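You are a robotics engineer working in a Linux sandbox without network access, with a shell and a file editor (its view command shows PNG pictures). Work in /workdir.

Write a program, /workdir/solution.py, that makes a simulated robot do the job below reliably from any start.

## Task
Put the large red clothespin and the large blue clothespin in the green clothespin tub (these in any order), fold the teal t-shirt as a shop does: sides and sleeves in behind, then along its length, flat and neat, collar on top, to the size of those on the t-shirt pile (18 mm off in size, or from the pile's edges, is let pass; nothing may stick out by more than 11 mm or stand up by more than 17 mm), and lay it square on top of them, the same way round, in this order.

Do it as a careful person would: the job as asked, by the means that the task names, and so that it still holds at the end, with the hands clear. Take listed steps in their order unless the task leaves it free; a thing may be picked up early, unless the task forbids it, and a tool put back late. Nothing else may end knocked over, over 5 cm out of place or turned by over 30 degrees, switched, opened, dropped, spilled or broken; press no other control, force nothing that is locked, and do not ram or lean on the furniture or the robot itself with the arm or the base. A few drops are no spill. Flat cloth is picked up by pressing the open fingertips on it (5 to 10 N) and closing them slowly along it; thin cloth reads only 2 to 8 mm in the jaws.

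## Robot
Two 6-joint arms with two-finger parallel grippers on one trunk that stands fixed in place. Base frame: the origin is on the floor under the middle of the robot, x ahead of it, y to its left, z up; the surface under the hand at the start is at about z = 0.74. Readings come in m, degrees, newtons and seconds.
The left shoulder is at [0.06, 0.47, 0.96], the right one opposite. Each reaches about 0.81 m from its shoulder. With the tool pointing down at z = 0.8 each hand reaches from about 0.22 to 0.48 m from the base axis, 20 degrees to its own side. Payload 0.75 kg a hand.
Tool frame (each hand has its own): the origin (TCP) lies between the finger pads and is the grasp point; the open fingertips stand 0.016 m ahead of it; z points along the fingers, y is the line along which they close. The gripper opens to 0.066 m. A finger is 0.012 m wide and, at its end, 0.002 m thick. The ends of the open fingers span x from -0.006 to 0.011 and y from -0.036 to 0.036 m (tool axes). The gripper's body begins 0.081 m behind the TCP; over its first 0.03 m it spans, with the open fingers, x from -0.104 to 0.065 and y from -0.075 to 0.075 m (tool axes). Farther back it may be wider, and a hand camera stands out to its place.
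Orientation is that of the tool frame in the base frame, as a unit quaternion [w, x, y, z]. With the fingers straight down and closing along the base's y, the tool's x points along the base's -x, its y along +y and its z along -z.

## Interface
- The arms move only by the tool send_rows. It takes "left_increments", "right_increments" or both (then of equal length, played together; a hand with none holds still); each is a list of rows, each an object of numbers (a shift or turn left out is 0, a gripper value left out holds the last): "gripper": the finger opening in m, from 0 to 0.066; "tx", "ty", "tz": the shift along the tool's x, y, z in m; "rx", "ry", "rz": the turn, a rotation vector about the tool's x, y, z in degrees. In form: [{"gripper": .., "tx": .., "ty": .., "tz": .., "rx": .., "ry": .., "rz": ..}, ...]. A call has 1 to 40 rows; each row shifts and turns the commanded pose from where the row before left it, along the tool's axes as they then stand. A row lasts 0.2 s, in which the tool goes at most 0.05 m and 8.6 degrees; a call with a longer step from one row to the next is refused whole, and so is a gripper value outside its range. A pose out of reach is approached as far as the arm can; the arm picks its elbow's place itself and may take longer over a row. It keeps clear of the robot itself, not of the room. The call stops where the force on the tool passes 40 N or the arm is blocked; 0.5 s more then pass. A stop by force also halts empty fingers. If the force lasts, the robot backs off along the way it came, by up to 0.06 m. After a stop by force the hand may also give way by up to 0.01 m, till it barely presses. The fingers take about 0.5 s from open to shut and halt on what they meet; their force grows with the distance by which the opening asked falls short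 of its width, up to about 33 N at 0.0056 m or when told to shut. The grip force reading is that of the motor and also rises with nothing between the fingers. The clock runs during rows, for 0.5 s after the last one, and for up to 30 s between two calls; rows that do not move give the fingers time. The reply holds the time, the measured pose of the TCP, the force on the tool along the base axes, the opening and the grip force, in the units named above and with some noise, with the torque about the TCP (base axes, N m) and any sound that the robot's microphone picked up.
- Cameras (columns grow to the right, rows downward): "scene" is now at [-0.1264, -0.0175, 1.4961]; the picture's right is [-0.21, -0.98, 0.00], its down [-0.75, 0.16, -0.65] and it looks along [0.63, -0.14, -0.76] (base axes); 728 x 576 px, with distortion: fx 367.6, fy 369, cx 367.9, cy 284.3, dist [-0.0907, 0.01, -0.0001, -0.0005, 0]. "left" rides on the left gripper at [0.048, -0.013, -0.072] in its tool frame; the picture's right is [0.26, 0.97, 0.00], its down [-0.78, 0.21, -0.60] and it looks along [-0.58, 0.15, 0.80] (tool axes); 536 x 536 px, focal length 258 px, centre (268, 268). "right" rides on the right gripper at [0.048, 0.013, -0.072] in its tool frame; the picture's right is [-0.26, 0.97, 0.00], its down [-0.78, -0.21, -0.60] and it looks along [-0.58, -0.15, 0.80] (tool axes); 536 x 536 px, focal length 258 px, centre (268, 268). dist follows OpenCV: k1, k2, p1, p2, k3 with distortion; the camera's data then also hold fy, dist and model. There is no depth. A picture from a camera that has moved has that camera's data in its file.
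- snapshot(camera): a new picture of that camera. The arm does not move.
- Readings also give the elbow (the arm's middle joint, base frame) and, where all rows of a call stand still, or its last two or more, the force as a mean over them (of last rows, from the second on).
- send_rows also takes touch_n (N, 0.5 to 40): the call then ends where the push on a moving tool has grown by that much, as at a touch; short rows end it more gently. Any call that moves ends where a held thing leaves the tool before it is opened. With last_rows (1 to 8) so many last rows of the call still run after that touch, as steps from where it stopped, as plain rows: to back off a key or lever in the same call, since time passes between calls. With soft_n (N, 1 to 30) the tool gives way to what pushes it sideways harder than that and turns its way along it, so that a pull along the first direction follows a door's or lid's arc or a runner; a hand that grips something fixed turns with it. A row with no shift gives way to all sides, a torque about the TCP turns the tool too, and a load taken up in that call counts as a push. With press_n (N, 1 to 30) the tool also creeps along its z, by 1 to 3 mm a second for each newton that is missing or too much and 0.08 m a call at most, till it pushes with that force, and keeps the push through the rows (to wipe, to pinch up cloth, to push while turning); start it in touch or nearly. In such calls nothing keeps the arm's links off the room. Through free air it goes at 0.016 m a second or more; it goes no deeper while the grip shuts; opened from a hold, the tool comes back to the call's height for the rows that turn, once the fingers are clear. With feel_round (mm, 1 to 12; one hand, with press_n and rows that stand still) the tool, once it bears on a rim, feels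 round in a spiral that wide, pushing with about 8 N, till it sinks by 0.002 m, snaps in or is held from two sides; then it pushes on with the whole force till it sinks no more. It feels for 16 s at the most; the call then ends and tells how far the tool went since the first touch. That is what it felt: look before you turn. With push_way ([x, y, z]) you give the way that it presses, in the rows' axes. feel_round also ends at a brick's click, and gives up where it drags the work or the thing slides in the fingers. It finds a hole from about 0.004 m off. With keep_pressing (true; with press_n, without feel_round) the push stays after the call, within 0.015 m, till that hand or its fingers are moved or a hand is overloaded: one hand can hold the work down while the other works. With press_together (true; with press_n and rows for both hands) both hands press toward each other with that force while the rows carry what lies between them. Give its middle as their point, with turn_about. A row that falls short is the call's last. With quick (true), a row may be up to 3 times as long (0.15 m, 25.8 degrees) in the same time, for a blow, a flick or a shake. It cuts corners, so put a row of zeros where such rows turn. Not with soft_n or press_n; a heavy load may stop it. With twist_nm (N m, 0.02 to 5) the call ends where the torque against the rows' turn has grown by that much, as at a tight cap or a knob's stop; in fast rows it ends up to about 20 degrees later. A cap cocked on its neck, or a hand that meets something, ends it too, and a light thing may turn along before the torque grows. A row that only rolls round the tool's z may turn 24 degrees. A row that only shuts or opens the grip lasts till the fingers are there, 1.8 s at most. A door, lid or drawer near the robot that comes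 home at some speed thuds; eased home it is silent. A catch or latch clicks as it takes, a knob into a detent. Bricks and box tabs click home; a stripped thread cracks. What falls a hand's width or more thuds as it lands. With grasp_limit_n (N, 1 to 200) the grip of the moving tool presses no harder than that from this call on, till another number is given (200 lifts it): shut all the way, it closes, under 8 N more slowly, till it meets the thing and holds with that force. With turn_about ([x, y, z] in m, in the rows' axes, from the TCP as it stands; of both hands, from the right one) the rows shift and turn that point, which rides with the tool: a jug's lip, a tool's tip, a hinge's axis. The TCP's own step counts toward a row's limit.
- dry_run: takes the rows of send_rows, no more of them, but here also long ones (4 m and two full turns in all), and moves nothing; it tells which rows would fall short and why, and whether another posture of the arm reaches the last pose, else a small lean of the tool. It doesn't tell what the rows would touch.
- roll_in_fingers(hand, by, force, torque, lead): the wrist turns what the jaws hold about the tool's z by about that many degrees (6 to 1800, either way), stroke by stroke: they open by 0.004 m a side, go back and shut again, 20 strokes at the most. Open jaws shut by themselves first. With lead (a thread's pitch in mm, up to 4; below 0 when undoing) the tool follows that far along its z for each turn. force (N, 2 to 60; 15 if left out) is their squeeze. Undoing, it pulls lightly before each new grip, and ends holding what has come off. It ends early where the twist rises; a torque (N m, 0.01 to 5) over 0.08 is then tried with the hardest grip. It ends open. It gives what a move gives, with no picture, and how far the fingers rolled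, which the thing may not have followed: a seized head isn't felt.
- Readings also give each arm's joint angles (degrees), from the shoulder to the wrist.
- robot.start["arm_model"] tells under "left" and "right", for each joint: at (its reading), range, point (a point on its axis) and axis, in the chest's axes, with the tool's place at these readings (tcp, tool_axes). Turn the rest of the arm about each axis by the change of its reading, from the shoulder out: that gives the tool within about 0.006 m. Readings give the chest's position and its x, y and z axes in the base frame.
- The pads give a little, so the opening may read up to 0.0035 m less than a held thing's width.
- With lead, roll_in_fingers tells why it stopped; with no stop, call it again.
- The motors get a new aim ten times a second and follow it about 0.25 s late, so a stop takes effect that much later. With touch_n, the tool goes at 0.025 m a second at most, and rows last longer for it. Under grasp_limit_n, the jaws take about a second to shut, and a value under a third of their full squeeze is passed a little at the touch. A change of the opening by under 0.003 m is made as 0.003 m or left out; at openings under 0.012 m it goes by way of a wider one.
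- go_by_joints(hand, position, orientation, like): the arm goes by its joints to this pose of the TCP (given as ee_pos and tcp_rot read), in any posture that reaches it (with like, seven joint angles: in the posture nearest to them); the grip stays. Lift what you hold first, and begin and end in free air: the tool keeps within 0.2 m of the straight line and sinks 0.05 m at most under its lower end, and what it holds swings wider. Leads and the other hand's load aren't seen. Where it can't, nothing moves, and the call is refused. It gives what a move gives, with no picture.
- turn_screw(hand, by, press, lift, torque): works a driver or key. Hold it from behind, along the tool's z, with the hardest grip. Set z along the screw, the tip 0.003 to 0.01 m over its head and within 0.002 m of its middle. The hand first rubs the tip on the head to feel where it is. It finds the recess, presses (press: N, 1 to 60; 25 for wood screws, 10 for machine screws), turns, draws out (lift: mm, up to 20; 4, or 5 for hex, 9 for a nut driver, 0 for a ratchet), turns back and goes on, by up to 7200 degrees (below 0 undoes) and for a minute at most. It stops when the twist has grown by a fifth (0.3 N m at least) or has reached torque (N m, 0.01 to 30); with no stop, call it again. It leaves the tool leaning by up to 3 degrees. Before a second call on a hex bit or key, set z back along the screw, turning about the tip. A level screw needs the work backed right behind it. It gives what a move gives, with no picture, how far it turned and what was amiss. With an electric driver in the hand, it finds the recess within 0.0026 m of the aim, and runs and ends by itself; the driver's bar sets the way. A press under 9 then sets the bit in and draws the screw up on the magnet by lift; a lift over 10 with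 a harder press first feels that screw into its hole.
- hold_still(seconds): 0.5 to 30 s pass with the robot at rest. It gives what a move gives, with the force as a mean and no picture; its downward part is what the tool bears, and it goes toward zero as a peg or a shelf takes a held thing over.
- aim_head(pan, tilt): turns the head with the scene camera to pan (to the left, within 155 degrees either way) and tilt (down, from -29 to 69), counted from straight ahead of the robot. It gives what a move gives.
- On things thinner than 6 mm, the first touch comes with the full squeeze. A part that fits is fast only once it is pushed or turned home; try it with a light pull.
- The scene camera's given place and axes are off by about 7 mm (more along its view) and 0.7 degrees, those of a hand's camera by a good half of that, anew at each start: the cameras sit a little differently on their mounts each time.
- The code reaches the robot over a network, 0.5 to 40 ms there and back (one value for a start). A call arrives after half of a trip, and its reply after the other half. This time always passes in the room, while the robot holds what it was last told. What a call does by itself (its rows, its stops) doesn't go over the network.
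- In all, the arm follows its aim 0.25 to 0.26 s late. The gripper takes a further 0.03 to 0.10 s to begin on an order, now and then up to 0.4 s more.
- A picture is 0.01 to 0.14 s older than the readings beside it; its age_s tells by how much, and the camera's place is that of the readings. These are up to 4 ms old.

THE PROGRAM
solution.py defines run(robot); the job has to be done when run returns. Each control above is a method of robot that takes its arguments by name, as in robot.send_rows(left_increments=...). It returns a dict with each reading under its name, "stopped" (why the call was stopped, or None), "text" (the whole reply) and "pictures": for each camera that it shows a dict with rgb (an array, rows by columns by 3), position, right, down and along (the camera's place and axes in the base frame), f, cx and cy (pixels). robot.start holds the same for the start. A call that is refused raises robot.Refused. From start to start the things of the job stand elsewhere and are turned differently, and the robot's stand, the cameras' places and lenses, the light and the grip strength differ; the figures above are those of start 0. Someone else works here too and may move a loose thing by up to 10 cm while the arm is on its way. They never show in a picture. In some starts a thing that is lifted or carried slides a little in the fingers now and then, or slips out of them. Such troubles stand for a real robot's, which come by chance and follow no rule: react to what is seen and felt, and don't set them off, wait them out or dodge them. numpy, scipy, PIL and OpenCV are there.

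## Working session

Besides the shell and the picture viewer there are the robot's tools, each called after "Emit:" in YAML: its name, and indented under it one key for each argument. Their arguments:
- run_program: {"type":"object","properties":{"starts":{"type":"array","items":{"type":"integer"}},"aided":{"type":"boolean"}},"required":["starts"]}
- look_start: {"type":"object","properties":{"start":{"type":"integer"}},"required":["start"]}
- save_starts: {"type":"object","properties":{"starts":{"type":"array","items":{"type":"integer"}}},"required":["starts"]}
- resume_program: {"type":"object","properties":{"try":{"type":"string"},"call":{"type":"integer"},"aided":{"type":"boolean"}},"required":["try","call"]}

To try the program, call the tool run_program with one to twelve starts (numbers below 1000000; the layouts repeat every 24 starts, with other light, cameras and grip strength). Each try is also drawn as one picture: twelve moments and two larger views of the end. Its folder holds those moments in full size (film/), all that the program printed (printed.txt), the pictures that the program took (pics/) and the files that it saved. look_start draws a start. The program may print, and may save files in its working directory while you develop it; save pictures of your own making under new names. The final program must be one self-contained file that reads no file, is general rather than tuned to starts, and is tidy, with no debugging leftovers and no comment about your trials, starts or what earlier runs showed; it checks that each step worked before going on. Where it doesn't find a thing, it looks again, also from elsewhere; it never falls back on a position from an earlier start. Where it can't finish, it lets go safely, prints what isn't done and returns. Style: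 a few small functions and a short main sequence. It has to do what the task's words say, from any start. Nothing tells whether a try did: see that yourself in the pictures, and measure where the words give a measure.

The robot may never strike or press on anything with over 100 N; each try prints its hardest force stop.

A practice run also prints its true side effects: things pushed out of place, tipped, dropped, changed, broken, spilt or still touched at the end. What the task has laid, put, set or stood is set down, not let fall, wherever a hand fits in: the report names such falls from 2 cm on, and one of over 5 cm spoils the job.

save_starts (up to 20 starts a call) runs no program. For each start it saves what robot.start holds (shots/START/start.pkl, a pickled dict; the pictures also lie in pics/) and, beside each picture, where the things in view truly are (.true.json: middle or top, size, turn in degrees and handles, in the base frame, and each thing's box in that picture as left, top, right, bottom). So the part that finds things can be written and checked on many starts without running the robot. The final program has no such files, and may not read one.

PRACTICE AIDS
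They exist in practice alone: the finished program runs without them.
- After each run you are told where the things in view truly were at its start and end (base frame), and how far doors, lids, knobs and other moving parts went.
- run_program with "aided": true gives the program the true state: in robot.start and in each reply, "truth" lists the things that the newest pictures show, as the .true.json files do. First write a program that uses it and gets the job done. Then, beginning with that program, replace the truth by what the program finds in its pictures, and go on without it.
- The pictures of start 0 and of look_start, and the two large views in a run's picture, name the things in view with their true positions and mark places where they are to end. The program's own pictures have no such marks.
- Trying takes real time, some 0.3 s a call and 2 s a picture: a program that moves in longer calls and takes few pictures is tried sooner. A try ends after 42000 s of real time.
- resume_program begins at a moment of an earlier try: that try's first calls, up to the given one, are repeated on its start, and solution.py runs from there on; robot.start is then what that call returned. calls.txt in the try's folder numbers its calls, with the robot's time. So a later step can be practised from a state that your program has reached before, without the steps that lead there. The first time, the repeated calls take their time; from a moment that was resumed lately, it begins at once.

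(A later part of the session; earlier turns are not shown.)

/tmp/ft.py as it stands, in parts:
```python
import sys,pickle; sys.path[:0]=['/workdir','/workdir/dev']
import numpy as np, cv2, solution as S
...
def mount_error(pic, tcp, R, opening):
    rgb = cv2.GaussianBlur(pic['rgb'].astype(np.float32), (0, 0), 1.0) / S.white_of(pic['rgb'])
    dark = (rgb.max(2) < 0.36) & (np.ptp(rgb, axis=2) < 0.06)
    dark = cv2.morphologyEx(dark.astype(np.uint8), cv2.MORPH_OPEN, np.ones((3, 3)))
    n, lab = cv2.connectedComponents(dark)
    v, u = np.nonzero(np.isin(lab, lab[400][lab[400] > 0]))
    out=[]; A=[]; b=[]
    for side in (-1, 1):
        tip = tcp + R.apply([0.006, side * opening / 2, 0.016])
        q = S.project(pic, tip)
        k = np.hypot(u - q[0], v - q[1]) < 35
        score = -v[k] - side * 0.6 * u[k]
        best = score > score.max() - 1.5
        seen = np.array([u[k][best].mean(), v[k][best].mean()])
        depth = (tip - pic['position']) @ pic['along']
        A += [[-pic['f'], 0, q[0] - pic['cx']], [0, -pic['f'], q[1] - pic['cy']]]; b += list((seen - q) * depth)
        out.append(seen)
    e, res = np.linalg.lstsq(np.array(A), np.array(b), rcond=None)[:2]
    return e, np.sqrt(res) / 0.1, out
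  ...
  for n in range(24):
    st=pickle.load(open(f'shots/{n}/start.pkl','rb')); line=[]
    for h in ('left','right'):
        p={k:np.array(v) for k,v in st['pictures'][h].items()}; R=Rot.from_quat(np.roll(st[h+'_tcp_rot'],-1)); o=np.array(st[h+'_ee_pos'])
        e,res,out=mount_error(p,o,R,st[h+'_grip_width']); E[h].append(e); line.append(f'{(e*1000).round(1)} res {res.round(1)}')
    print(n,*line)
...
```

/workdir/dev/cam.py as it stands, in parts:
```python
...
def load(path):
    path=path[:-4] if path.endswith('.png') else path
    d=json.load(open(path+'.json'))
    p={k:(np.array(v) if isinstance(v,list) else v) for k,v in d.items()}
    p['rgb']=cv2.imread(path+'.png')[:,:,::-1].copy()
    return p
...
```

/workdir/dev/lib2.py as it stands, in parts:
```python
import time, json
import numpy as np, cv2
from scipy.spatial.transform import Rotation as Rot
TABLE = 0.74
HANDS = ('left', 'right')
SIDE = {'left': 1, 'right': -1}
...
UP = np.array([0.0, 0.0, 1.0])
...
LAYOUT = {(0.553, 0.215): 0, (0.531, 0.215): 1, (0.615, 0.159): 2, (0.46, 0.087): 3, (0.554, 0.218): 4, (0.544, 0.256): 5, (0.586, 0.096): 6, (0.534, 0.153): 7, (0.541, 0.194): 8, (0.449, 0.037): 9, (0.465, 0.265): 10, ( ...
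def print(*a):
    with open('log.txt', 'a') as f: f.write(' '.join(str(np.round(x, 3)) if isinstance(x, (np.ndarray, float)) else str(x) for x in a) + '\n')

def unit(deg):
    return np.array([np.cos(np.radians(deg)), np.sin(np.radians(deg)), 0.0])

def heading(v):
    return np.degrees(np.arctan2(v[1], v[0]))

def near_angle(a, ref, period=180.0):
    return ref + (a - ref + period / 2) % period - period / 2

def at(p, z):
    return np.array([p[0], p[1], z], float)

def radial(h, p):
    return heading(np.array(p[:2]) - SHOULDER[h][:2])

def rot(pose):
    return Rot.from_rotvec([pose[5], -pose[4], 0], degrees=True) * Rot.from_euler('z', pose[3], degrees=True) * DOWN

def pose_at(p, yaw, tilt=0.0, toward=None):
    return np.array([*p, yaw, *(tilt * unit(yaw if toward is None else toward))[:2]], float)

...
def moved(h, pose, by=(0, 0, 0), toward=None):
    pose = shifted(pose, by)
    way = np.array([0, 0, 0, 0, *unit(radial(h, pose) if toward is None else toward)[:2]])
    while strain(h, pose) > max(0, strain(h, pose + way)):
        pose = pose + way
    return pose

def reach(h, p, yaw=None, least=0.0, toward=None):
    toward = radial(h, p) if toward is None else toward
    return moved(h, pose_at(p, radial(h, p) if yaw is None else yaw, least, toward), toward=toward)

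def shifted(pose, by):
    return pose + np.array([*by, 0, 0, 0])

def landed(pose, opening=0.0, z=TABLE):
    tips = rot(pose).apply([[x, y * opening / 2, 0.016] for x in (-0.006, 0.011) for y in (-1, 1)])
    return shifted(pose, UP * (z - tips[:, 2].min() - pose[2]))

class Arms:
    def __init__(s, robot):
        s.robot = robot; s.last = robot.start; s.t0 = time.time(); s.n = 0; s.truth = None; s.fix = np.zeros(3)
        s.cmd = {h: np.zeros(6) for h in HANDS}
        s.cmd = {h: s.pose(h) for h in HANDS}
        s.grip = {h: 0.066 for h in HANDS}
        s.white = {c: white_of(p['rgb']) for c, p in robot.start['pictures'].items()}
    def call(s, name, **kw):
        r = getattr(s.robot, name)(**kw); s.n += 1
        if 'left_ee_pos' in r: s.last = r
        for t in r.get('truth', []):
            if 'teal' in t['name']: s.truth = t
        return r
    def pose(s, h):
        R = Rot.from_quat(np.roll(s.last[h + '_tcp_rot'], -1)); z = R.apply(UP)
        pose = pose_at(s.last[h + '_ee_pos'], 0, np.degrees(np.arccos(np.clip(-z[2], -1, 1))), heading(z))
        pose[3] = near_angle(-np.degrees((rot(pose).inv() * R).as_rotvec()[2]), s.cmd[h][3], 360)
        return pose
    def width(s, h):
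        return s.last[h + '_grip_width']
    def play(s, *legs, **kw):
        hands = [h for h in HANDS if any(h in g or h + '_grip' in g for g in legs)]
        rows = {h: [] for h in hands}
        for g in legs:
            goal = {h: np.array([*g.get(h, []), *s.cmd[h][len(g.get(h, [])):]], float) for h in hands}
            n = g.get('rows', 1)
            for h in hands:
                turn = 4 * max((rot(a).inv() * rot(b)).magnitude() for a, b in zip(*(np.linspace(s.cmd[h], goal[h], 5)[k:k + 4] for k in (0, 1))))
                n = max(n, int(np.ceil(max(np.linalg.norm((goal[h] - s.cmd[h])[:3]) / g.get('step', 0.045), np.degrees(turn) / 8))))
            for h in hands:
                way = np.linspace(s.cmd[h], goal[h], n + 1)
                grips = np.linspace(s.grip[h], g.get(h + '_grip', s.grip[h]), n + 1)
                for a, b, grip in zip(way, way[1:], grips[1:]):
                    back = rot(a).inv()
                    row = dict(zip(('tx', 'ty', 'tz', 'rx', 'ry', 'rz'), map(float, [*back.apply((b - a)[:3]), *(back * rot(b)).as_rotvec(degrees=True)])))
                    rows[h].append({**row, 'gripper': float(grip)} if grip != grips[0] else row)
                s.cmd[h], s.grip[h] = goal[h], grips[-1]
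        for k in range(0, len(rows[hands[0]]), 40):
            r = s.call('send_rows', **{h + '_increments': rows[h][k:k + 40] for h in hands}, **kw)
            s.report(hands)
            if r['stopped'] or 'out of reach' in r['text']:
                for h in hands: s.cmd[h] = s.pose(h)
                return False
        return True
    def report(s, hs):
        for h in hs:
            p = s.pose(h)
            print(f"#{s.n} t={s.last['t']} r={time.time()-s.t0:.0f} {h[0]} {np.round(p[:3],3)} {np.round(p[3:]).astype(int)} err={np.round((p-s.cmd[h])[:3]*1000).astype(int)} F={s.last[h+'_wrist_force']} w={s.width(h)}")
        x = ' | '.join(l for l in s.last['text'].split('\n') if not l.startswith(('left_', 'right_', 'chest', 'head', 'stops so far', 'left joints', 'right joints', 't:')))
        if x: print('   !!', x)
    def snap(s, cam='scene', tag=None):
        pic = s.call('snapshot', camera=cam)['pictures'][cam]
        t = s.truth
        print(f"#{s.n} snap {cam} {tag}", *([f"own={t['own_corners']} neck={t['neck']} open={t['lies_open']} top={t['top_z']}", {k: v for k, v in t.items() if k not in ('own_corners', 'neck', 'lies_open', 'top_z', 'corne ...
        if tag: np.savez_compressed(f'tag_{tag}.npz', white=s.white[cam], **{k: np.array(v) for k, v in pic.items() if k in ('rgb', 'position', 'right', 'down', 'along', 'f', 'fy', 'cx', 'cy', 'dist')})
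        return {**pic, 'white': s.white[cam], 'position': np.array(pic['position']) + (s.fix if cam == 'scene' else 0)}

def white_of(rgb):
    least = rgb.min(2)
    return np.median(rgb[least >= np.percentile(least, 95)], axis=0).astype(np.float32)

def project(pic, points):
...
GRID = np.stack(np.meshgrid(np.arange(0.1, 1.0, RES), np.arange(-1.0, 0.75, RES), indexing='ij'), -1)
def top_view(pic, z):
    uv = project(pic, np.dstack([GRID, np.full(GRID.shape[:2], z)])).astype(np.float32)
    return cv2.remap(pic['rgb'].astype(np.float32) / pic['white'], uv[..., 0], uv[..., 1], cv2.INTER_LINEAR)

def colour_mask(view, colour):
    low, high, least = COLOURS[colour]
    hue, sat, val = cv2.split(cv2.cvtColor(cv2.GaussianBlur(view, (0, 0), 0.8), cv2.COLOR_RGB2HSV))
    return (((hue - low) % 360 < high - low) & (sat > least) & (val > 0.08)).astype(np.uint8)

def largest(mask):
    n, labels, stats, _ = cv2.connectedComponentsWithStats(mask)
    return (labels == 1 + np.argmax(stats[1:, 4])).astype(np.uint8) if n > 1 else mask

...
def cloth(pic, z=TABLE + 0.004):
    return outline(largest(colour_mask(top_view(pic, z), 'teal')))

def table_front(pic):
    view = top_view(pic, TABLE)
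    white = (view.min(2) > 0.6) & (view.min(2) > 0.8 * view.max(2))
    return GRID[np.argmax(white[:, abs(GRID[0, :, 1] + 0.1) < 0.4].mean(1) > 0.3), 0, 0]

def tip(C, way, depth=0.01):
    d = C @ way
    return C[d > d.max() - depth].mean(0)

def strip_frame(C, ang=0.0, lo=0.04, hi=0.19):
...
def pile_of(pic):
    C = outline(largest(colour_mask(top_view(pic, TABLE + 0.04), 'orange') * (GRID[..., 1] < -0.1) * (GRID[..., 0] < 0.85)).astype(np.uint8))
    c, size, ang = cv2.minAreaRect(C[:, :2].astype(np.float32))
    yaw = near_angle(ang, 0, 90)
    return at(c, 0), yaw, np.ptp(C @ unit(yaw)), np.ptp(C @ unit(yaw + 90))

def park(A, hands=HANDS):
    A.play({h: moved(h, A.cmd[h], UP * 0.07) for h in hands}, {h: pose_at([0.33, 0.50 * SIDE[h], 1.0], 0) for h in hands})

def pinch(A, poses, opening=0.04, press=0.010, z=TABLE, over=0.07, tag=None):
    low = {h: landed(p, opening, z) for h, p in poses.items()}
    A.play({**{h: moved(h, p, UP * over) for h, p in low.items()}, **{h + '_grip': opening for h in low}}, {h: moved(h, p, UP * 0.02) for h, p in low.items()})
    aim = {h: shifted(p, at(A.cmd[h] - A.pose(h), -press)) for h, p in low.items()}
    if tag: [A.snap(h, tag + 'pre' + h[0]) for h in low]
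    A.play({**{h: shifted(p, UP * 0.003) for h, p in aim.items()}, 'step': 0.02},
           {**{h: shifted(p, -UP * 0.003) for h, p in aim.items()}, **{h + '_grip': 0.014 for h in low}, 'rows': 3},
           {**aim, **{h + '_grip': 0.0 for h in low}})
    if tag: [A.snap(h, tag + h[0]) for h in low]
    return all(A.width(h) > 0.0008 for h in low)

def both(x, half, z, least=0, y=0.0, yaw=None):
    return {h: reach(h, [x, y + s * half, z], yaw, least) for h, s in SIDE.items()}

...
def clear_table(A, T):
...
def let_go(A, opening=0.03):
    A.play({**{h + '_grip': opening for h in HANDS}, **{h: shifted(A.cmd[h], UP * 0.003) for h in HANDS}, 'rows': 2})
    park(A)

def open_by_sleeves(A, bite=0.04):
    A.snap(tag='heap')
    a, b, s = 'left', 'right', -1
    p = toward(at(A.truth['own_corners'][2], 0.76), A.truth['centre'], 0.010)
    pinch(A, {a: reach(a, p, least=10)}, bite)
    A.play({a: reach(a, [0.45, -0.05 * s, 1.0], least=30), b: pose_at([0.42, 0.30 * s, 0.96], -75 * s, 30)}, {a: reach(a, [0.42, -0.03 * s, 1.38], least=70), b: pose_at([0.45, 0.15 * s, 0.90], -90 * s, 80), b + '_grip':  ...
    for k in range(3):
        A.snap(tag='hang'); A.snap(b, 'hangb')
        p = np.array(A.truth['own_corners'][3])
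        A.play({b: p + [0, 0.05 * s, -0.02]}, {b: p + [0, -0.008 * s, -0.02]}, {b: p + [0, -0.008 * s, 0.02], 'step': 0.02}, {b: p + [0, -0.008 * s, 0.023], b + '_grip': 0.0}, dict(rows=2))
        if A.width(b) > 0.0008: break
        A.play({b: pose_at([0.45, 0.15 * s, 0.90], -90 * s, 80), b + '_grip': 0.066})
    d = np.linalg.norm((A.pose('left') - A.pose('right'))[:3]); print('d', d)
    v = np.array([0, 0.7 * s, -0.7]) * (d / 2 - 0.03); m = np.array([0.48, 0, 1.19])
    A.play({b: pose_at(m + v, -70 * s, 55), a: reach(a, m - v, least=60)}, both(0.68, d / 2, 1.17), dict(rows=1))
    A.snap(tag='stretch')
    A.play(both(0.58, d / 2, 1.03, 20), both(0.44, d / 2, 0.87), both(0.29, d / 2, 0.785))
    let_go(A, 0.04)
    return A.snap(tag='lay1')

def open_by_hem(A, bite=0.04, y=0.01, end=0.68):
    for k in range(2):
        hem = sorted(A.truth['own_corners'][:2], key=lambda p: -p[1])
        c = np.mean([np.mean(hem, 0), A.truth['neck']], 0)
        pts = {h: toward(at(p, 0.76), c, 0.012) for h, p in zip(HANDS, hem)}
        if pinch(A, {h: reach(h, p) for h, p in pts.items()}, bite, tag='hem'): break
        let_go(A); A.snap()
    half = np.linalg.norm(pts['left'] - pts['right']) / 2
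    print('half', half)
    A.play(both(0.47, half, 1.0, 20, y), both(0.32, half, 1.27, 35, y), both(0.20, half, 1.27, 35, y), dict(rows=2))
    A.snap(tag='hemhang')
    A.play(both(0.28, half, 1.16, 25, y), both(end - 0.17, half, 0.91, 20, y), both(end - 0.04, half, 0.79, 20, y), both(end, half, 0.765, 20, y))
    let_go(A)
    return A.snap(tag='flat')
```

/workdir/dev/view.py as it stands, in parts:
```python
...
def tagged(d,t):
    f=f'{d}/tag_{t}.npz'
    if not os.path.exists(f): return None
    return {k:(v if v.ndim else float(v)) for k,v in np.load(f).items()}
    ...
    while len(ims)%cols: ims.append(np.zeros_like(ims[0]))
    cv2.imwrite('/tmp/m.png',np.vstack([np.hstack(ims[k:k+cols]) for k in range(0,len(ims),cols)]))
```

```bash
cd /workdir && cat > /tmp/al.py <<'E'
import sys,pickle; sys.path[:0]=['/workdir','/workdir/dev','/tmp']
import numpy as np, cv2, solution as S, re
from scipy.spatial.transform import Rotation as Rot
from view import tagged
from ft import mount_error
def patch(pic, centre, half, colour):
    s = np.arange(-half, half + 1) * 0.001
    pts = centre + np.stack(np.meshgrid(s, s, [0], indexing='ij'), -1)[:, :, 0]
    uv = S.project(pic, pts).astype(np.float32)
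    view = cv2.remap(pic['rgb'].astype(np.float32) / pic['white'], uv[..., 0], uv[..., 1], cv2.INTER_LINEAR)
    on = S.colour_mask(view, colour).astype(np.float32)
    return on - (1 - on) * (view.max(2) > 0.3), view
def offset(scene, near, point, colour):
    a, va = patch(scene, point, 65, colour); b, vb = patch(near, point, 40, colour)
    s = np.arange(-40, 41); w = np.exp(-(s[:, None] ** 2 + s ** 2) / (2 * 25 ** 2)).astype(np.float32)
    score = cv2.matchTemplate(cv2.GaussianBlur(a, (0, 0), 2), b * w, cv2.TM_CCORR) / (abs(b) * w).sum()
    s = np.arange(-25, 26); score -= 1e-4 * (s[:, None] ** 2 + s ** 2)
    i, j = np.unravel_index(score.argmax(), score.shape)
    return -np.array([s[i], s[j], 0]) * 0.001, score.max(), a[25:-25,25:-25], b, vb
ims=[]
for n in (0,1,4,5,10,13,14,15,16,17,23):
    st=pickle.load(open(f'shots/{n}/start.pkl','rb')); d=f'runs/013_start{n}'; line=f'{n:2d} '
    fix=re.search(r'fix (\[.*?\])',open(d+'/log.txt').read()).group(1)
    for scene,tags in (('lay1',['hemprel','hemprer']),('flat',['s1prel','s1l','s1prer','s1r'])):
      for t in tags:
        h='left' if t[-1]=='l' else 'right'
        p0={k:np.array(v) for k,v in st['pictures'][h].items()}; R=Rot.from_quat(np.roll(st[h+'_tcp_rot'],-1)); o=np.array(st[h+'_ee_pos'])
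        e=mount_error(p0,o,R,st[h+'_grip_width'])[0]-[0,0.001,0.0034]
        M0=np.array([p0['right'],p0['down'],p0['along']]); tipc=M0@(o+R.apply([0.002,0,0.016])-p0['position'])
        p=tagged(d,t); M=np.array([p['right'],p['down'],p['along']]); tip=p['position']+tipc@M
        p['position']=p['position']+e@M
        off,sc,a,b,vb=offset(tagged(d,scene),p,S.at(tip,0.746),'teal')
        line+=f' {t} {(off[:2]*1000).astype(int)} {sc:.2f} z{tip[2]:.3f}'
        if n in (1,5,14,16): ims.append(cv2.resize(np.hstack([np.dstack([a,b,b])*100+128,np.clip(vb[:,:,::-1]*230,0,255)]).astype(np.uint8)[::-1,::-1],None,fx=1.6,fy=1.6))
    print(line,fix)
cv2.imwrite('/tmp/m.png',np.vstack([np.hstack(ims[k:k+6]) for k in range(0,len(ims),6)]))
E
python3 /tmp/al.py
```

```text
 0  hemprel [-6  6] 0.85 z0.760 hemprer [-5  0] 0.85 z0.763 s1prel [-3  5] 0.89 z0.762 s1l [  6 -13] 0.66 z0.748 s1prer [-1 -3] 0.94 z0.762 s1r [ 1 -8] 0.89 z0.741 [-0.002  0.007  0.   ]
 1  hemprel [-24  -7] 0.85 z0.763 hemprer [-25  -4] 0.80 z0.766 s1prel [-21   2] 0.78 z0.762 s1l [-20   4] 0.68 z0.750 s1prer [-19  -9] 0.83 z0.761 s1r [-19  -8] 0.84 z0.746 [-0.02  -0.002  0.   ]
 4  hemprel [-13  -6] 0.89 z0.766 hemprer [ -5 -17] 0.91 z0.768 s1prel [-12  -1] 0.91 z0.764 s1l [-17   3] 0.84 z0.746 s1prer [-7 -6] 0.92 z0.762 s1r [-6 -6] 0.93 z0.757 [-0.011 -0.005  0.   ]
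 5  hemprel [-12 -12] 0.88 z0.762 hemprer [-5 -7] 0.89 z0.764 s1prel [-14  -1] 0.81 z0.763 s1l [-19   0] 0.89 z0.749 s1prer [-5 -6] 0.94 z0.765 s1r [-5 -6] 0.94 z0.744 [-0.005 -0.011  0.   ]
10  hemprel [3 5] 0.90 z0.763 hemprer [13  8] 0.87 z0.763 s1prel [20  9] 0.78 z0.760 s1l [25 -6] 0.59 z0.753 s1prer [ 9 -2] 0.93 z0.764 s1r [11 -6] 0.88 z0.743 [0.011 0.007 0.   ]
13  hemprel [16 -2] 0.87 z0.759 hemprer [10 -6] 0.79 z0.772 s1prel [16  5] 0.68 z0.763 s1l [-4  7] 0.29 z0.743 s1prer [24 -6] 0.86 z0.764 s1r [16 -5] 0.92 z0.740 [ 0.015 -0.001  0.   ]
14  hemprel [11  0] 0.91 z0.763 hemprer [18  4] 0.89 z0.771 s1prel [ 4 -9] 0.86 z0.762 s1l [ 1 -2] 0.91 z0.745 s1prer [ 7 -3] 0.95 z0.764 s1r [ 7 -2] 0.95 z0.747 [ 0.014 -0.001  0.   ]
15  hemprel [-2  5] 0.90 z0.762 hemprer [-7 -5] 0.86 z0.769 s1prel [-7 11] 0.90 z0.761 s1l [12 -1] 0.79 z0.746 s1prer [ 6 -3] 0.94 z0.765 s1r [10 -5] 0.89 z0.741 [0.    0.001 0.   ]
16  hemprel [18 -3] 0.88 z0.762 hemprer [17 -6] 0.90 z0.762 s1prel [17 -3] 0.89 z0.761 s1l [20 -4] 0.90 z0.747 s1prer [ 6 -2] 0.95 z0.761 s1r [ 5 -2] 0.96 z0.744 [0.015 0.002 0.   ]
17  hemprel [  1 -13] 0.90 z0.764 hemprer [ -1 -10] 0.90 z0.765 s1prel [ 10 -11] 0.87 z0.765 s1l [10 -2] 0.83 z0.752 s1prer [7 8] 0.88 z0.764 s1r [10  6] 0.87 z0.741 [ 0.002 -0.005  0.   ]
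23  hemprel [-6 24] 0.86 z0.762 hemprer [-1 17] 0.87 z0.763 s1prel [-4 14] 0.88 z0.765 s1l [-2 11] 0.89 z0.748 s1prer [-14   5] 0.93 z0.765 s1r [-12   7] 0.93 z0.753 [-0.007  0.024  0.   ]
```

View /tmp/m.png

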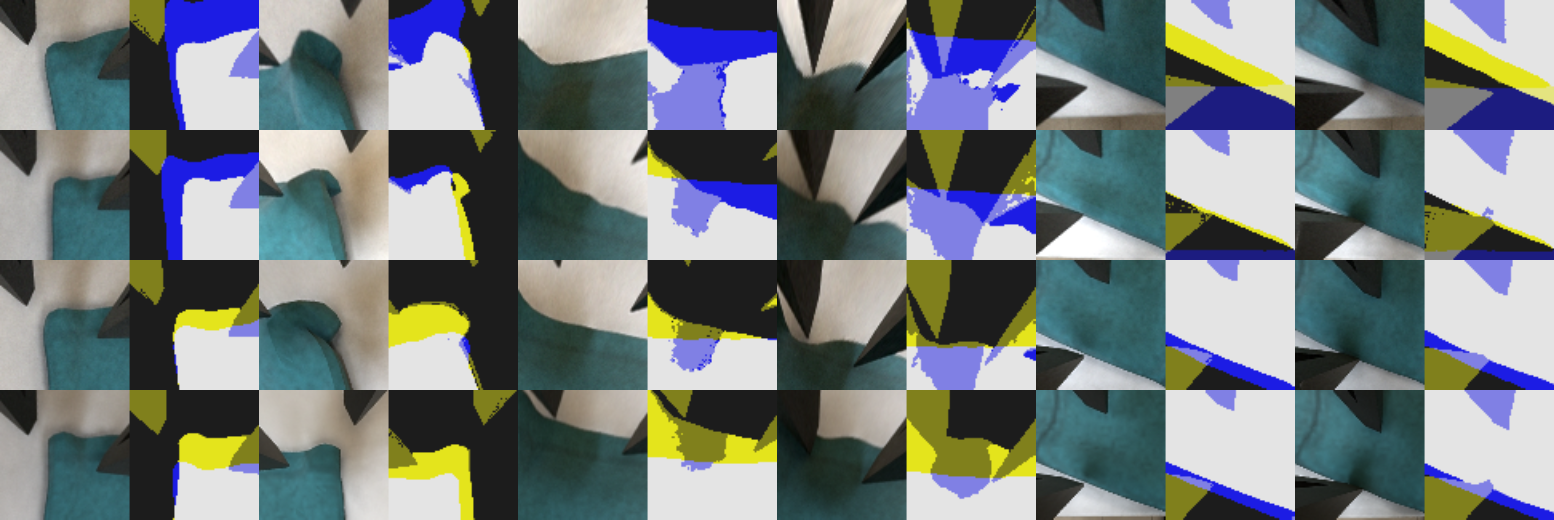

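```bash
cd /workdir && python3 - <<'E'
s=open('dev/lib2.py').read()
s=s.replace("import time, json\n","import time, json, re\n")
old=s[s.index("    def play(s, *legs"):s.index("    def report(s")]
new='''    def play(s, *legs, **kw):
        hands = [h for h in HANDS if any(h in g or h + '_grip' in g for g in legs)]
        rows, after = {h: [] for h in hands}, []
        for i, g in enumerate(legs):
            goal = {h: np.array([*g.get(h, []), *s.cmd[h][len(g.get(h, [])):]], float) for h in hands}
            n = g.get('rows', 1)
            for h in hands:
                turn = 4 * max((rot(a).inv() * rot(b)).magnitude() for a, b in zip(*(np.linspace(s.cmd[h], goal[h], 5)[k:k + 4] for k in (0, 1))))
                n = max(n, int(np.ceil(max(np.linalg.norm((goal[h] - s.cmd[h])[:3]) / g.get('step', 0.045), np.degrees(turn) / 8))))
            for h in hands:
                way = np.linspace(s.cmd[h], goal[h], n + 1)
                grips = np.linspace(s.grip[h], g.get(h + '_grip', s.grip[h]), n + 1)
                for a, b, grip in zip(way, way[1:], grips[1:]):
                    back = rot(a).inv()
                    row = dict(zip(('tx', 'ty', 'tz', 'rx', 'ry', 'rz'), map(float, [*back.apply((b - a)[:3]), *(back * rot(b)).as_rotvec(degrees=True)])))
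                    rows[h].append({**row, 'gripper': float(grip)} if grip != grips[0] else row)
                s.cmd[h], s.grip[h] = goal[h], grips[-1]
            after += [(i + 1, dict(s.cmd))] * n
        for k in range(0, len(after), 40):
            r = s.call('send_rows', **{h + '_increments': rows[h][k:k + 40] for h in hands}, **kw)
            s.report(hands)
            short = re.search(r'out of reach.*?row (\\d+)', r['text'])
            if r['stopped'] or short:
                rest, s.cmd = after[k + int(short[1]) - 1] if short else (len(legs), s.cmd)
                for h in hands: s.cmd[h], s.grip[h] = s.pose(h), s.grip[h] if s.grip[h] == 0 and s.width(h) < 0.012 else min(s.width(h), 0.066)
                return not r['stopped'] and rest < len(legs) and s.play(*legs[rest:], **kw)
        return True
'''
s=s.replace(old,new)
s=s.replace("        s.white = {c: white_of(p['rgb']) for c, p in robot.start['pictures'].items()}\n","""        s.white = {c: white_of(p['rgb']) for c, p in robot.start['pictures'].items()}
        s.mount = {'scene': np.zeros(3), **{h: mount_error(robot.start['pictures'][h], s.pose(h), s.width(h)) for h in HANDS}}
        print('mount', s.mount)
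""")
s=s.replace("        return {**pic, 'white': s.white[cam], 'position': np.array(pic['position']) + (s.fix if cam == 'scene' else 0)}\n","""        return pic
""")
s=s.replace("        t = s.truth\n        print(f\"#{s.n} snap","""        pic = {**pic, 'white': s.white[cam], 'position': np.array(pic['position']) + (s.fix if cam == 'scene' else s.mount[cam] @ [pic['right'], pic['down'], pic['along']])}
        t = s.truth
        print(f\"#{s.n} snap""")
old=s[s.index("def pinch(A, poses"):s.index("def both(")]
new='''def mount_error(pic, pose, opening):
    rgb = cv2.GaussianBlur(pic['rgb'].astype(np.float32), (0, 0), 1.0) / white_of(pic['rgb'])
    dark = cv2.morphologyEx(((rgb.max(2) < 0.36) & (np.ptp(rgb, axis=2) < 0.06)).astype(np.uint8), cv2.MORPH_OPEN, np.ones((3, 3)))
    labels = cv2.connectedComponents(dark)[1]
    v, u = np.nonzero(np.isin(labels, labels[400][labels[400] > 0]))
    terms, shifts = [], []
    for side in (-1, 1):
        end = pose[:3] + rot(pose).apply([0.0066, side * (opening / 2 + 0.0011), 0.016])
        q = project(pic, end)
        score = np.where(np.hypot(u - q[0], v - q[1]) < 35, -v - side * 0.6 * u, -1e4)
        apex = score > score.max() - 1.5
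        terms += [[-pic['f'], 0, q[0] - pic['cx']], [0, -pic['f'], q[1] - pic['cy']]]
        shifts += list((np.array([u[apex].mean(), v[apex].mean()]) - q) * ((end - pic['position']) @ pic['along']))
    error, misfit = np.linalg.lstsq(terms, shifts, rcond=None)[:2]
    return error if misfit[0] < 0.16 else np.zeros(3)

def patch(pic, centre, half, colour):
    steps = np.arange(-half, half + 1) * 0.001
    uv = project(pic, centre + np.stack(np.meshgrid(steps, steps, [0], indexing='ij'), -1)[:, :, 0]).astype(np.float32)
    view = cv2.remap(pic['rgb'].astype(np.float32) / pic['white'], uv[..., 0], uv[..., 1], cv2.INTER_LINEAR)
    on = colour_mask(view, colour).astype(np.float32)
    return on - (1 - on) * (view.max(2) > 0.3)

def offset(scene, near, point, colour):
    wide, close = patch(scene, point, 65, colour), patch(near, point, 40, colour)
    steps = np.arange(-40, 41)
    weight = np.exp(-(steps[:, None] ** 2 + steps ** 2) / 1250).astype(np.float32)
    score = cv2.matchTemplate(cv2.GaussianBlur(wide, (0, 0), 2), close * weight, cv2.TM_CCORR) / ((abs(close) * weight).sum() + 1)
    steps = steps[15:-15]
    i, j = np.unravel_index((score - 1e-4 * (steps[:, None] ** 2 + steps ** 2)).argmax(), score.shape)
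    print('offset', -steps[i], -steps[j], float(score[i, j]))
    return -np.array([steps[i], steps[j], 0]) * 0.001 * (score[i, j] > 0.7)

def tips_at(pose, p):
    return shifted(pose, at(p, 0) - at(pose[:3] + rot(pose).apply([0.002, 0, 0.016]), 0))

def pinch(A, poses, opening=0.04, press=0.010, z=TABLE, over=0.07, tag=None, scene=None, thick=0.005):
    low = {h: landed(tips_at(p, p), opening, z) for h, p in poses.items()}
    low = {h: landed(moved(h, p), opening, z) for h, p in low.items()}
    A.play({**{h: moved(h, p, UP * over) for h, p in low.items()}, **{h + '_grip': opening for h in low}}, {h: moved(h, p, UP * (0.015 + thick)) for h, p in low.items()})
    A.off = {h: np.zeros(3) if scene is None else offset(scene, A.snap(h, tag and tag + 'pre' + h[0]), at(poses[h], z + thick), 'teal') for h in low}
    aim = {h: shifted(p, at((A.cmd[h] - A.pose(h))[:3] * 0.6 + A.off[h], -press)) for h, p in low.items()}
    A.play({h: shifted(p, UP * (press + 0.008 + thick)) for h, p in aim.items()}, {**{h: shifted(p, UP * 0.003) for h, p in aim.items()}, 'step': 0.015},
           {**{h: shifted(p, -UP * 0.003) for h, p in aim.items()}, **{h + '_grip': 0.014 for h in low}, 'rows': 3},
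           {**aim, **{h + '_grip': 0.0 for h in low}})
    if tag: [A.snap(h, tag + h[0]) for h in low]
    print('pinched', tag, [A.width(h) for h in low])
    return all(0.0008 < A.width(h) < 0.025 for h in low)

'''
s=s.replace(old,new)
s=s.replace("def open_by_hem(A, bite=0.04, y=0.01, end=0.68):","def open_by_hem(A, bite=0.04, y=0.0, end=0.69):")
s=s.replace("bite, tag='hem'): break","bite): break")
s=s.replace("A.snap(tag='hemhang')\n","").replace("dict(rows=2))\n        A.play(both(0.28","dict(rows=2))\n    A.play(both(0.28")
open('dev/lib3.py','w').write(s)
E
sed -n '/^def open_by_hem/,$p' dev/lib3.py
cat > dev/e.py <<'E'
STARTS = [0, 1, 3, 4, 5, 6, 7, 10, 15, 16, 17, 23]
W, L = 0.215, 0.244

def ends(C, o, u, v, across):
    k = abs((C - o) @ v - across) < 0.006
    return ((C[k] - o) @ u).min(), ((C[k] - o) @ u).max()

def square(h, p, yaw):
    way = near_angle(yaw, radial(h, p))
    return reach(h, p, yaw, toward=way if abs(way - radial(h, p)) < 50 else None)

def pair(mid, span, ang, z, yaws, least=0):
    return {h: reach(h, at(at(mid, 0) + unit(ang) * s * span / 2, z), yaws[h], least) for h, s in SIDE.items()}

def turn_across(A, pic, near, y0):
    C = cloth(pic); o, ang, half, length = strip_frame(C, 180); print('frame', o, ang, half, length)
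    u, v = unit(ang), -unit(ang + 90)
    lo, hi = ends(C, o, u, v, 0.15)
    pts = {'left': o + v * (half - 0.016) + u * (lo + 0.016), 'right': o + v * 0.145 + u * min(hi - 0.012, o[0] - near - 0.005)}
    P = {h: reach(h, at(p, 0.76)) for h, p in pts.items()}
    pinch(A, P, 0.04, scene=pic)
    span = np.linalg.norm(pts['left'] - pts['right']); a0 = ang - 180
    yaws = lambda a: {h: P[h][3] + (a - a0) * 0.5 for h in HANDS}
    m = (pts['left'] + pts['right']) / 2; y0 -= span / 2
    A.play(pair(m, span, a0 + 10, 0.90, yaws(a0 + 10)), pair([0.48, 0.06], span, 50, 1.15, yaws(50), 20), pair([0.68, y0], span, 92, 1.20, yaws(90), 20), dict(rows=2),
           *[{**pair([near + x, y0], span, 92, z, yaws(90)), 'step': 0.04} for x, z in ((0.36, 1.10), (0.18, 0.91), (0.04, 0.79), (0, 0.768))])
    let_go(A)
    return A.snap(tag='R')

def edge_line(C, ang, side, lo=0.04, hi=0.19):
    for _ in range(3):
        U, V = C @ unit(ang), C @ unit(ang + 90)
        u0 = np.percentile(U, 6)
        band = (U > u0 + lo) & (U < u0 + hi)
        k = band & (side * (V - (V[band].max() + V[band].min()) / 2) > 0)
        ang += np.degrees(np.polyfit(U[k], V[k], 1)[0])
    return unit(ang) * u0 + unit(ang + 90) * np.median((C @ unit(ang + 90))[k]), ang

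def collar(C, o, u, v):
    V = (C - o) @ v; mid = V[(C @ u) > (C @ u).max() - 0.03]; mid = (mid.max() + mid.min()) / 2
    a, b = (tip(C[(s * (V - mid) > 0.02) & (s * (V - mid) < 0.09)], u, 0.003) for s in (1, -1))
    print('collar', a, b, float(np.linalg.norm(a - b)), float((a + b - 2 * o) @ v / 2))
    return (a + b) / 2

def first_side(A, pic, near, y0, along):
    C = cloth(pic); o, ang = edge_line(C, -90, 1); u, v = unit(ang), unit(ang + 90)
    o = o - v * 0.1725; neck = collar(C, o, u, v); vs = np.clip((neck - o) @ v, -0.015, 0.015) + W / 2 + 0.002; vh = W / 2 - 0.003
    inset = 0.010 if along else 0.014
    pts = {'left': o + v * vh + u * (ends(C, o, u, v, vh)[0] + inset), 'right': o + v * vs + u * (ends(C, o, u, v, vs)[1] - inset - 0.003)}
    yaws = {h: ang + 90 - (0 if along else 90 * s) for h, s in SIDE.items()}
    if along: yaws['right'] -= 20
    P = {h: square(h, at(p, 0.76), yaws[h]) for h, p in pts.items()}
    pinch(A, P, 0.036, scene=pic, tag='B')
    span = np.linalg.norm(pts['left'] - pts['right']) + (-0.012 if along else 0.008); m = (pts['left'] + pts['right']) / 2; y0 -= span / 2
    yaws = {h: y - (ang + 90) for h, y in yaws.items()}
    A.play({**pair([m[0] - 0.04, m[1]], span, ang + 180, 0.90, yaws), 'step': 0.035}, pair([0.52, y0], span, 90, 1.15, yaws), pair([0.68, y0], span, 90, 1.17, yaws, 20), dict(rows=2))
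    A.snap(tag='Bhang')
    A.play(*[{**pair([near + x, y0], span, 90, z, yaws), 'step': 0.035} for x, z in ((0.33, 1.07), (0.16, 0.90), (0.04, 0.795), (0, 0.772))])
    let_go(A, 0.022)
    return A.snap(tag='B')

def second_side(A, pic, var):
    C = cloth(pic); o, ang = edge_line(C, -90, -1, 0.05, 0.36); u, v = unit(ang), unit(ang + 90); print('near edge', o, ang)
    collar(C, o, u, v)
    corner, cuff = tip(C[(C - o) @ u < 0.15], v - u, 0.006), tip(C[(C - o) @ u > 0.2], unit(ang + 80), 0.004)
    ring = C[abs(np.linalg.norm(C - cuff, axis=1) - 0.07) < 0.003]; top = heading(cuff - tip(ring, u, 0.003)); print('corner', corner, 'cuff', cuff, top)
    pts = {'left': corner - v * 0.012 + u * 0.010, 'right': cuff - unit(top) * 0.020 + unit(top + 90) * 0.009}
    yaw0 = {'left': ang + (0 if var == 2 else 90), 'right': top}
    inner = {'left': (0.018 if var == 2 else 0.0) + 0.006, 'right': -0.003}
    P = {h: square(h, at(p, 0.76), yaw0[h]) for h, p in pts.items()}
    pinch(A, P, 0.036, scene=pic, tag='A')
    turn = {'left': -170 - yaw0['left'] if var == 1 else 0, 'right': (180 - 2 * (top - ang - 90)) if var >= 1 else -2 * (top - ang - 90)}
    legs = []
    for t in (0.15, 0.35, 0.55, 0.75, 0.9, 1.0):
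        leg = {'step': 0.03}
        for h, p in pts.items():
            d = (p - o) @ v - (W - (0.008 if h == 'left' else 0)); flap = d - inner[h]
            travel = d + flap - 0.008
            q = p + A.off[h] - v * travel * (1 - np.cos(np.pi * t)) / 2
            leg[h] = reach(h, at(q, 0.758 + 0.012 * t + 0.8 * flap * np.sin(np.pi * t)), yaw0[h] + turn[h] * t)
        legs.append(leg)
    A.play(*legs)
    A.snap(tag='Ahold')
    let_go(A, 0.022)
    return A.snap(tag='A')

def hem_over(A, pic, var, ys):
    C = cloth(pic, TABLE + 0.008); o, ang, half, length = strip_frame(C, -90, 0.04, 0.36); print('strip', o, ang, half, length)
    u, v = unit(ang), unit(ang + 90); hem = C[(C - o) @ u < 0.1]
    corners = {h: tip(hem, v * s - u, 0.006) for h, s in SIDE.items()}; print('corners', corners)
    pts = {h: corners[h] + (u * 0.009 - v * s * 0.018 if var == 0 else u * 0.014 - v * s * 0.010) for h, s in SIDE.items()}
    yaw0 = {'left': ang + 90, 'right': ang + 90} if var == 0 else {'left': ang, 'right': ang + 180}
    turn = {'left': 180, 'right': -180} if var == 1 else {'left': 0, 'right': 0}
    if var == 1: yaw0 = {'left': ang + 180, 'right': ang + 90 + 90}; turn = {'left': -180, 'right': 0}
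    if var == 1: yaw0 = {'left': ang + 180, 'right': ang + 0}; turn = {'left': -180, 'right': 180}
    if var == 1: yaw0['right'] = ang + 90 + 90; turn['right'] = 0
    P = {h: square(h, at(p, 0.76), yaw0[h]) for h, p in pts.items()}
    pinch(A, P, 0.04, scene=pic, tag='H', thick=0.008)
    uin = 0.027 if var == 0 else 0.012
    span = np.linalg.norm(pts['left'] - pts['right']) - (0 if var == 0 else 0.012); m = (pts['left'] + pts['right']) / 2
    line = lambda y: m + u * (y - m[1]) / u[1]
    def leg(p, z, t, step=0.03):
        return {**{h: reach(h, at(p + A.off[h] + v * s * span / 2, z), yaw0[h] + turn[h] * t) for h, s in SIDE.items()}, 'step': step}
    flap = 0.48 - L - 0.005 - uin; fold = ys + 0.21
    A.play(leg(line((m[1] + fold) / 2), 0.86, 0.2), leg(line(fold + 0.005), 0.76 + flap + 0.005, 0.5), dict(rows=1))
    apex = A.snap(tag='Hapex'); neck = at(A.truth['neck'], 0) + u * 0.013; print('neck', neck, tip(cloth(apex), u, 0.004))
    end = neck - u * (0.028 + uin)
    A.play(leg(end - u * flap * 0.62, 0.76 + flap * 0.78, 0.65), leg(end - u * flap * 0.22, 0.77 + flap * 0.36, 0.9), leg(end - u * 0.01, 0.80, 1, 0.02), leg(end, 0.778, 1, 0.02))
    let_go(A, 0.025)
    return A.snap(tag='H')

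def push_pile(A, c, yaw, goal, gyaw, tilt):
    turn = np.radians(gyaw - yaw); mean = (yaw + gyaw) / 2
    step = (goal - c) / np.sinc(turn / 2 / np.pi)
    du, dv = step @ unit(mean), step @ unit(mean + 90); s = np.sign(dv)
    if abs(dv) < 0.01: return
    e = np.clip((0.008 * turn - s * W / 2 * du) / dv, -0.06, 0.06); print('push', du, dv, turn, e)
    poses = []
    for t, back in [(0, 0.035)] + [(t, 0.004) for t in np.linspace(0, 1, 8)]:
        a = yaw + t * (gyaw - yaw); m = (yaw + a) / 2
        p = c + (unit(m) * du + unit(m + 90) * dv) * t * np.sinc(t * turn / 2 / np.pi) + unit(a) * e - unit(a + 90) * s * (W / 2 + back + 0.012)
        poses.append(landed(pose_at(p, a + 90, tilt, a + 90 * s), 0, TABLE + 0.010))
    A.play(dict(right=moved('right', poses[0], UP * 0.12), right_grip=0.066), dict(right=poses[0], step=0.03), *[dict(right=p, step=0.02) for p in poses[1:]],
           dict(right=shifted(poses[-1], -unit(gyaw + 90) * s * 0.025)), dict(right=moved('right', poses[-1], UP * 0.12 - unit(gyaw + 90) * s * 0.025)))

def see_pile(A, tag):
    A.play(dict(right=reach('right', [0.60, -0.60, 1.12], 0)))
    pic = A.snap(tag=tag); c, yaw, a, b = pile_of(pic); print('pile', c, yaw, a, b)
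    return c, yaw, pic

def transfer(A, pic, c, pyaw, var):
    C = cloth(pic, TABLE + 0.012); o, ang, half, length = strip_frame(C, 90, 0.06, 0.17); print('pack', o, ang, half, length)
    u, v = unit(ang), unit(ang + 90); mid = o + u * (((C - o) @ u).min())
    pts = {}
    for h, s in SIDE.items():
        if var == 2:
            across = s * (half - 0.018); pts[h] = o + v * across + u * (ends(C, o, u, v, across)[0] + 0.016)
        else:
            along = ends(C, o, u, v, s * (half - 0.018))[0] + 0.022; pts[h] = o + u * along + v * s * (max(s * np.array(ends(C, o, v, u, along))) - 0.014)
    yaw0 = {'left': ang - 90, 'right': ang - 90} if var == 2 else {'left': ang - 180, 'right': ang}
    turn = [{'left': -90 + 90, 'right': -90}, {'left': 90, 'right': -235}, {'left': -90, 'right': -90}][var]
    if var == 0: turn = {'left': -90, 'right': -90}
    P = {h: square(h, at(p, 0.76), yaw0[h]) for h, p in pts.items()}
    pinch(A, P, 0.056, scene=pic, tag='T', thick=0.016)
    span = np.linalg.norm(pts['left'] - pts['right']) - (0 if var == 2 else 0.012); m = (pts['left'] + pts['right']) / 2
    hang = ((C - m) @ u).max() - (0.02 if var == 2 else 0); w = unit(pyaw); print('hang', hang, 'span', span)
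    def leg(p, z, a, t, step=0.03):
        return {**pair(p, span, a, z, {h: yaw0[h] + turn[h] * t for h in HANDS}), 'step': step}
    a0, a1 = ang + 90, pyaw + 90; start = c - w * (L / 2 + 0.005); top = 0.782 + 0.016
    A.play(leg(m + u * 0.03, 0.85, a0, 0.05), leg(m + u * 0.10, 0.77 + hang, a0, 0.2), leg(m + u * 0.08, top + hang + 0.04, (2 * a0 + a1) / 3, 0.4), leg([0.38, -0.05], top + hang + 0.05, (a0 + 3 * a1) / 4, 0.6), leg(start, top + hang + 0.03, a1, 0.8), dict(rows=2))
    A.snap(tag='Thang')
    A.play(*[leg(start + w * (hang + 0.005) * x, top + 0.014 + hang * z, a1, t, 0.02) for x, z, t in ((0.02, 0.95, 0.8), (0.3, 0.78, 0.87), (0.62, 0.5, 0.94), (0.9, 0.18, 1), (1.0, 0.0, 1))])
    A.snap(tag='Tlaid'); [A.snap(h, 'Tlaid' + h[0]) for h in HANDS]
    let_go(A, 0.035)

def run(robot):
    A = Arms(robot)
    T = {t['name']: t for t in robot.start['truth']}
    k = STARTS.index(LAYOUT[tuple(T['peg tub']['top'][:2])])
    vb, va, vh, vt = k % 2, k % 3, 2 * (k // 2 % 2), k // 4
    print('variant', vb, va, vh, vt)
    A.call('aim_head', pan=0, tilt=46)
    park(A)
    pic = A.snap(tag='start'); view = top_view(pic, 0.752); front = table_front(pic)
    seen = [GRID[largest(colour_mask(view, c) * (GRID[..., 1] < 0.42) * (GRID[..., 1] > -0.1)) > 0].mean(0) for c in ('red', 'blue')]
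    A.fix = at(np.mean([T[f'large {c} clothespin']['centre'][:2] for c in ('red', 'blue')], 0) - np.mean(seen, 0), 0); print('fix', A.fix, 'front', front)
    near = max(0.285, front + A.fix[0] + 0.025)
    clear_table(A, T); park(A, ['left'])
    open_by_sleeves(A)
    pic = open_by_hem(A)
    pic = turn_across(A, pic, near, 0.19)
    pic = first_side(A, pic, near + 0.01, 0.16, vb)
    pic = second_side(A, pic, va)
    pic = hem_over(A, pic, vh, -0.02)
    c, yaw, _ = see_pile(A, 'p0')
    left = cloth(pic)[:, 1].min() - 0.03
    for i in range(2):
        goal = np.array([near + 0.11, left - W / 2 - 0.01, 0])
        if abs(c[1] - goal[1]) < 0.025: break
        push_pile(A, c, yaw, goal, 5, 15)
        c, yaw, pic = see_pile(A, 'p1')
    park(A, ['right'])
    transfer(A, A.snap(tag='pack'), c, yaw, vt)
    A.snap(tag='end')
    A.play(dict(right=reach('right', at(c - unit(yaw) * 0.10, 0.98), yaw))); A.snap('right', 'endr')
E
python3 - <<'E'
s=open('/workdir/dev/e.py').read()
a=s.index("    turn = {'left': 180, 'right': -180} if var == 1"); b=s.index("    P = {h: square(h, at(p, 0.76), yaw0[h]) for h, p in pts.items()}\n    pinch(A, P, 0.04, scene=pic, tag='H'")
s=s[:a]+"    turn = {'left': 0, 'right': 0}\n"+s[b:]
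s=s.replace("""    turn = [{'left': -90 + 90, 'right': -90}, {'left': 90, 'right': -235}, {'left': -90, 'right': -90}][var]
    if var == 0: turn = {'left': -90, 'right': -90}
""","""    turn = {'left': 90, 'right': -235} if var == 1 else {'left': -90, 'right': -90}
""")
open('/workdir/dev/e.py','w').write(s)
E
```

```text
def open_by_hem(A, bite=0.04, y=0.0, end=0.69):
    for k in range(2):
        hem = sorted(A.truth['own_corners'][:2], key=lambda p: -p[1])
        c = np.mean([np.mean(hem, 0), A.truth['neck']], 0)
        pts = {h: toward(at(p, 0.76), c, 0.012) for h, p in zip(HANDS, hem)}
        if pinch(A, {h: reach(h, p) for h, p in pts.items()}, bite): break
        let_go(A); A.snap()
    half = np.linalg.norm(pts['left'] - pts['right']) / 2
    print('half', half)
    A.play(both(0.47, half, 1.0, 20, y), both(0.32, half, 1.27, 35, y), both(0.20, half, 1.27, 35, y), dict(rows=2))
    A.play(both(0.28, half, 1.16, 25, y), both(end - 0.17, half, 0.91, 20, y), both(end - 0.04, half, 0.79, 20, y), both(end, half, 0.765, 20, y))
    let_go(A)
    return A.snap(tag='flat')
```

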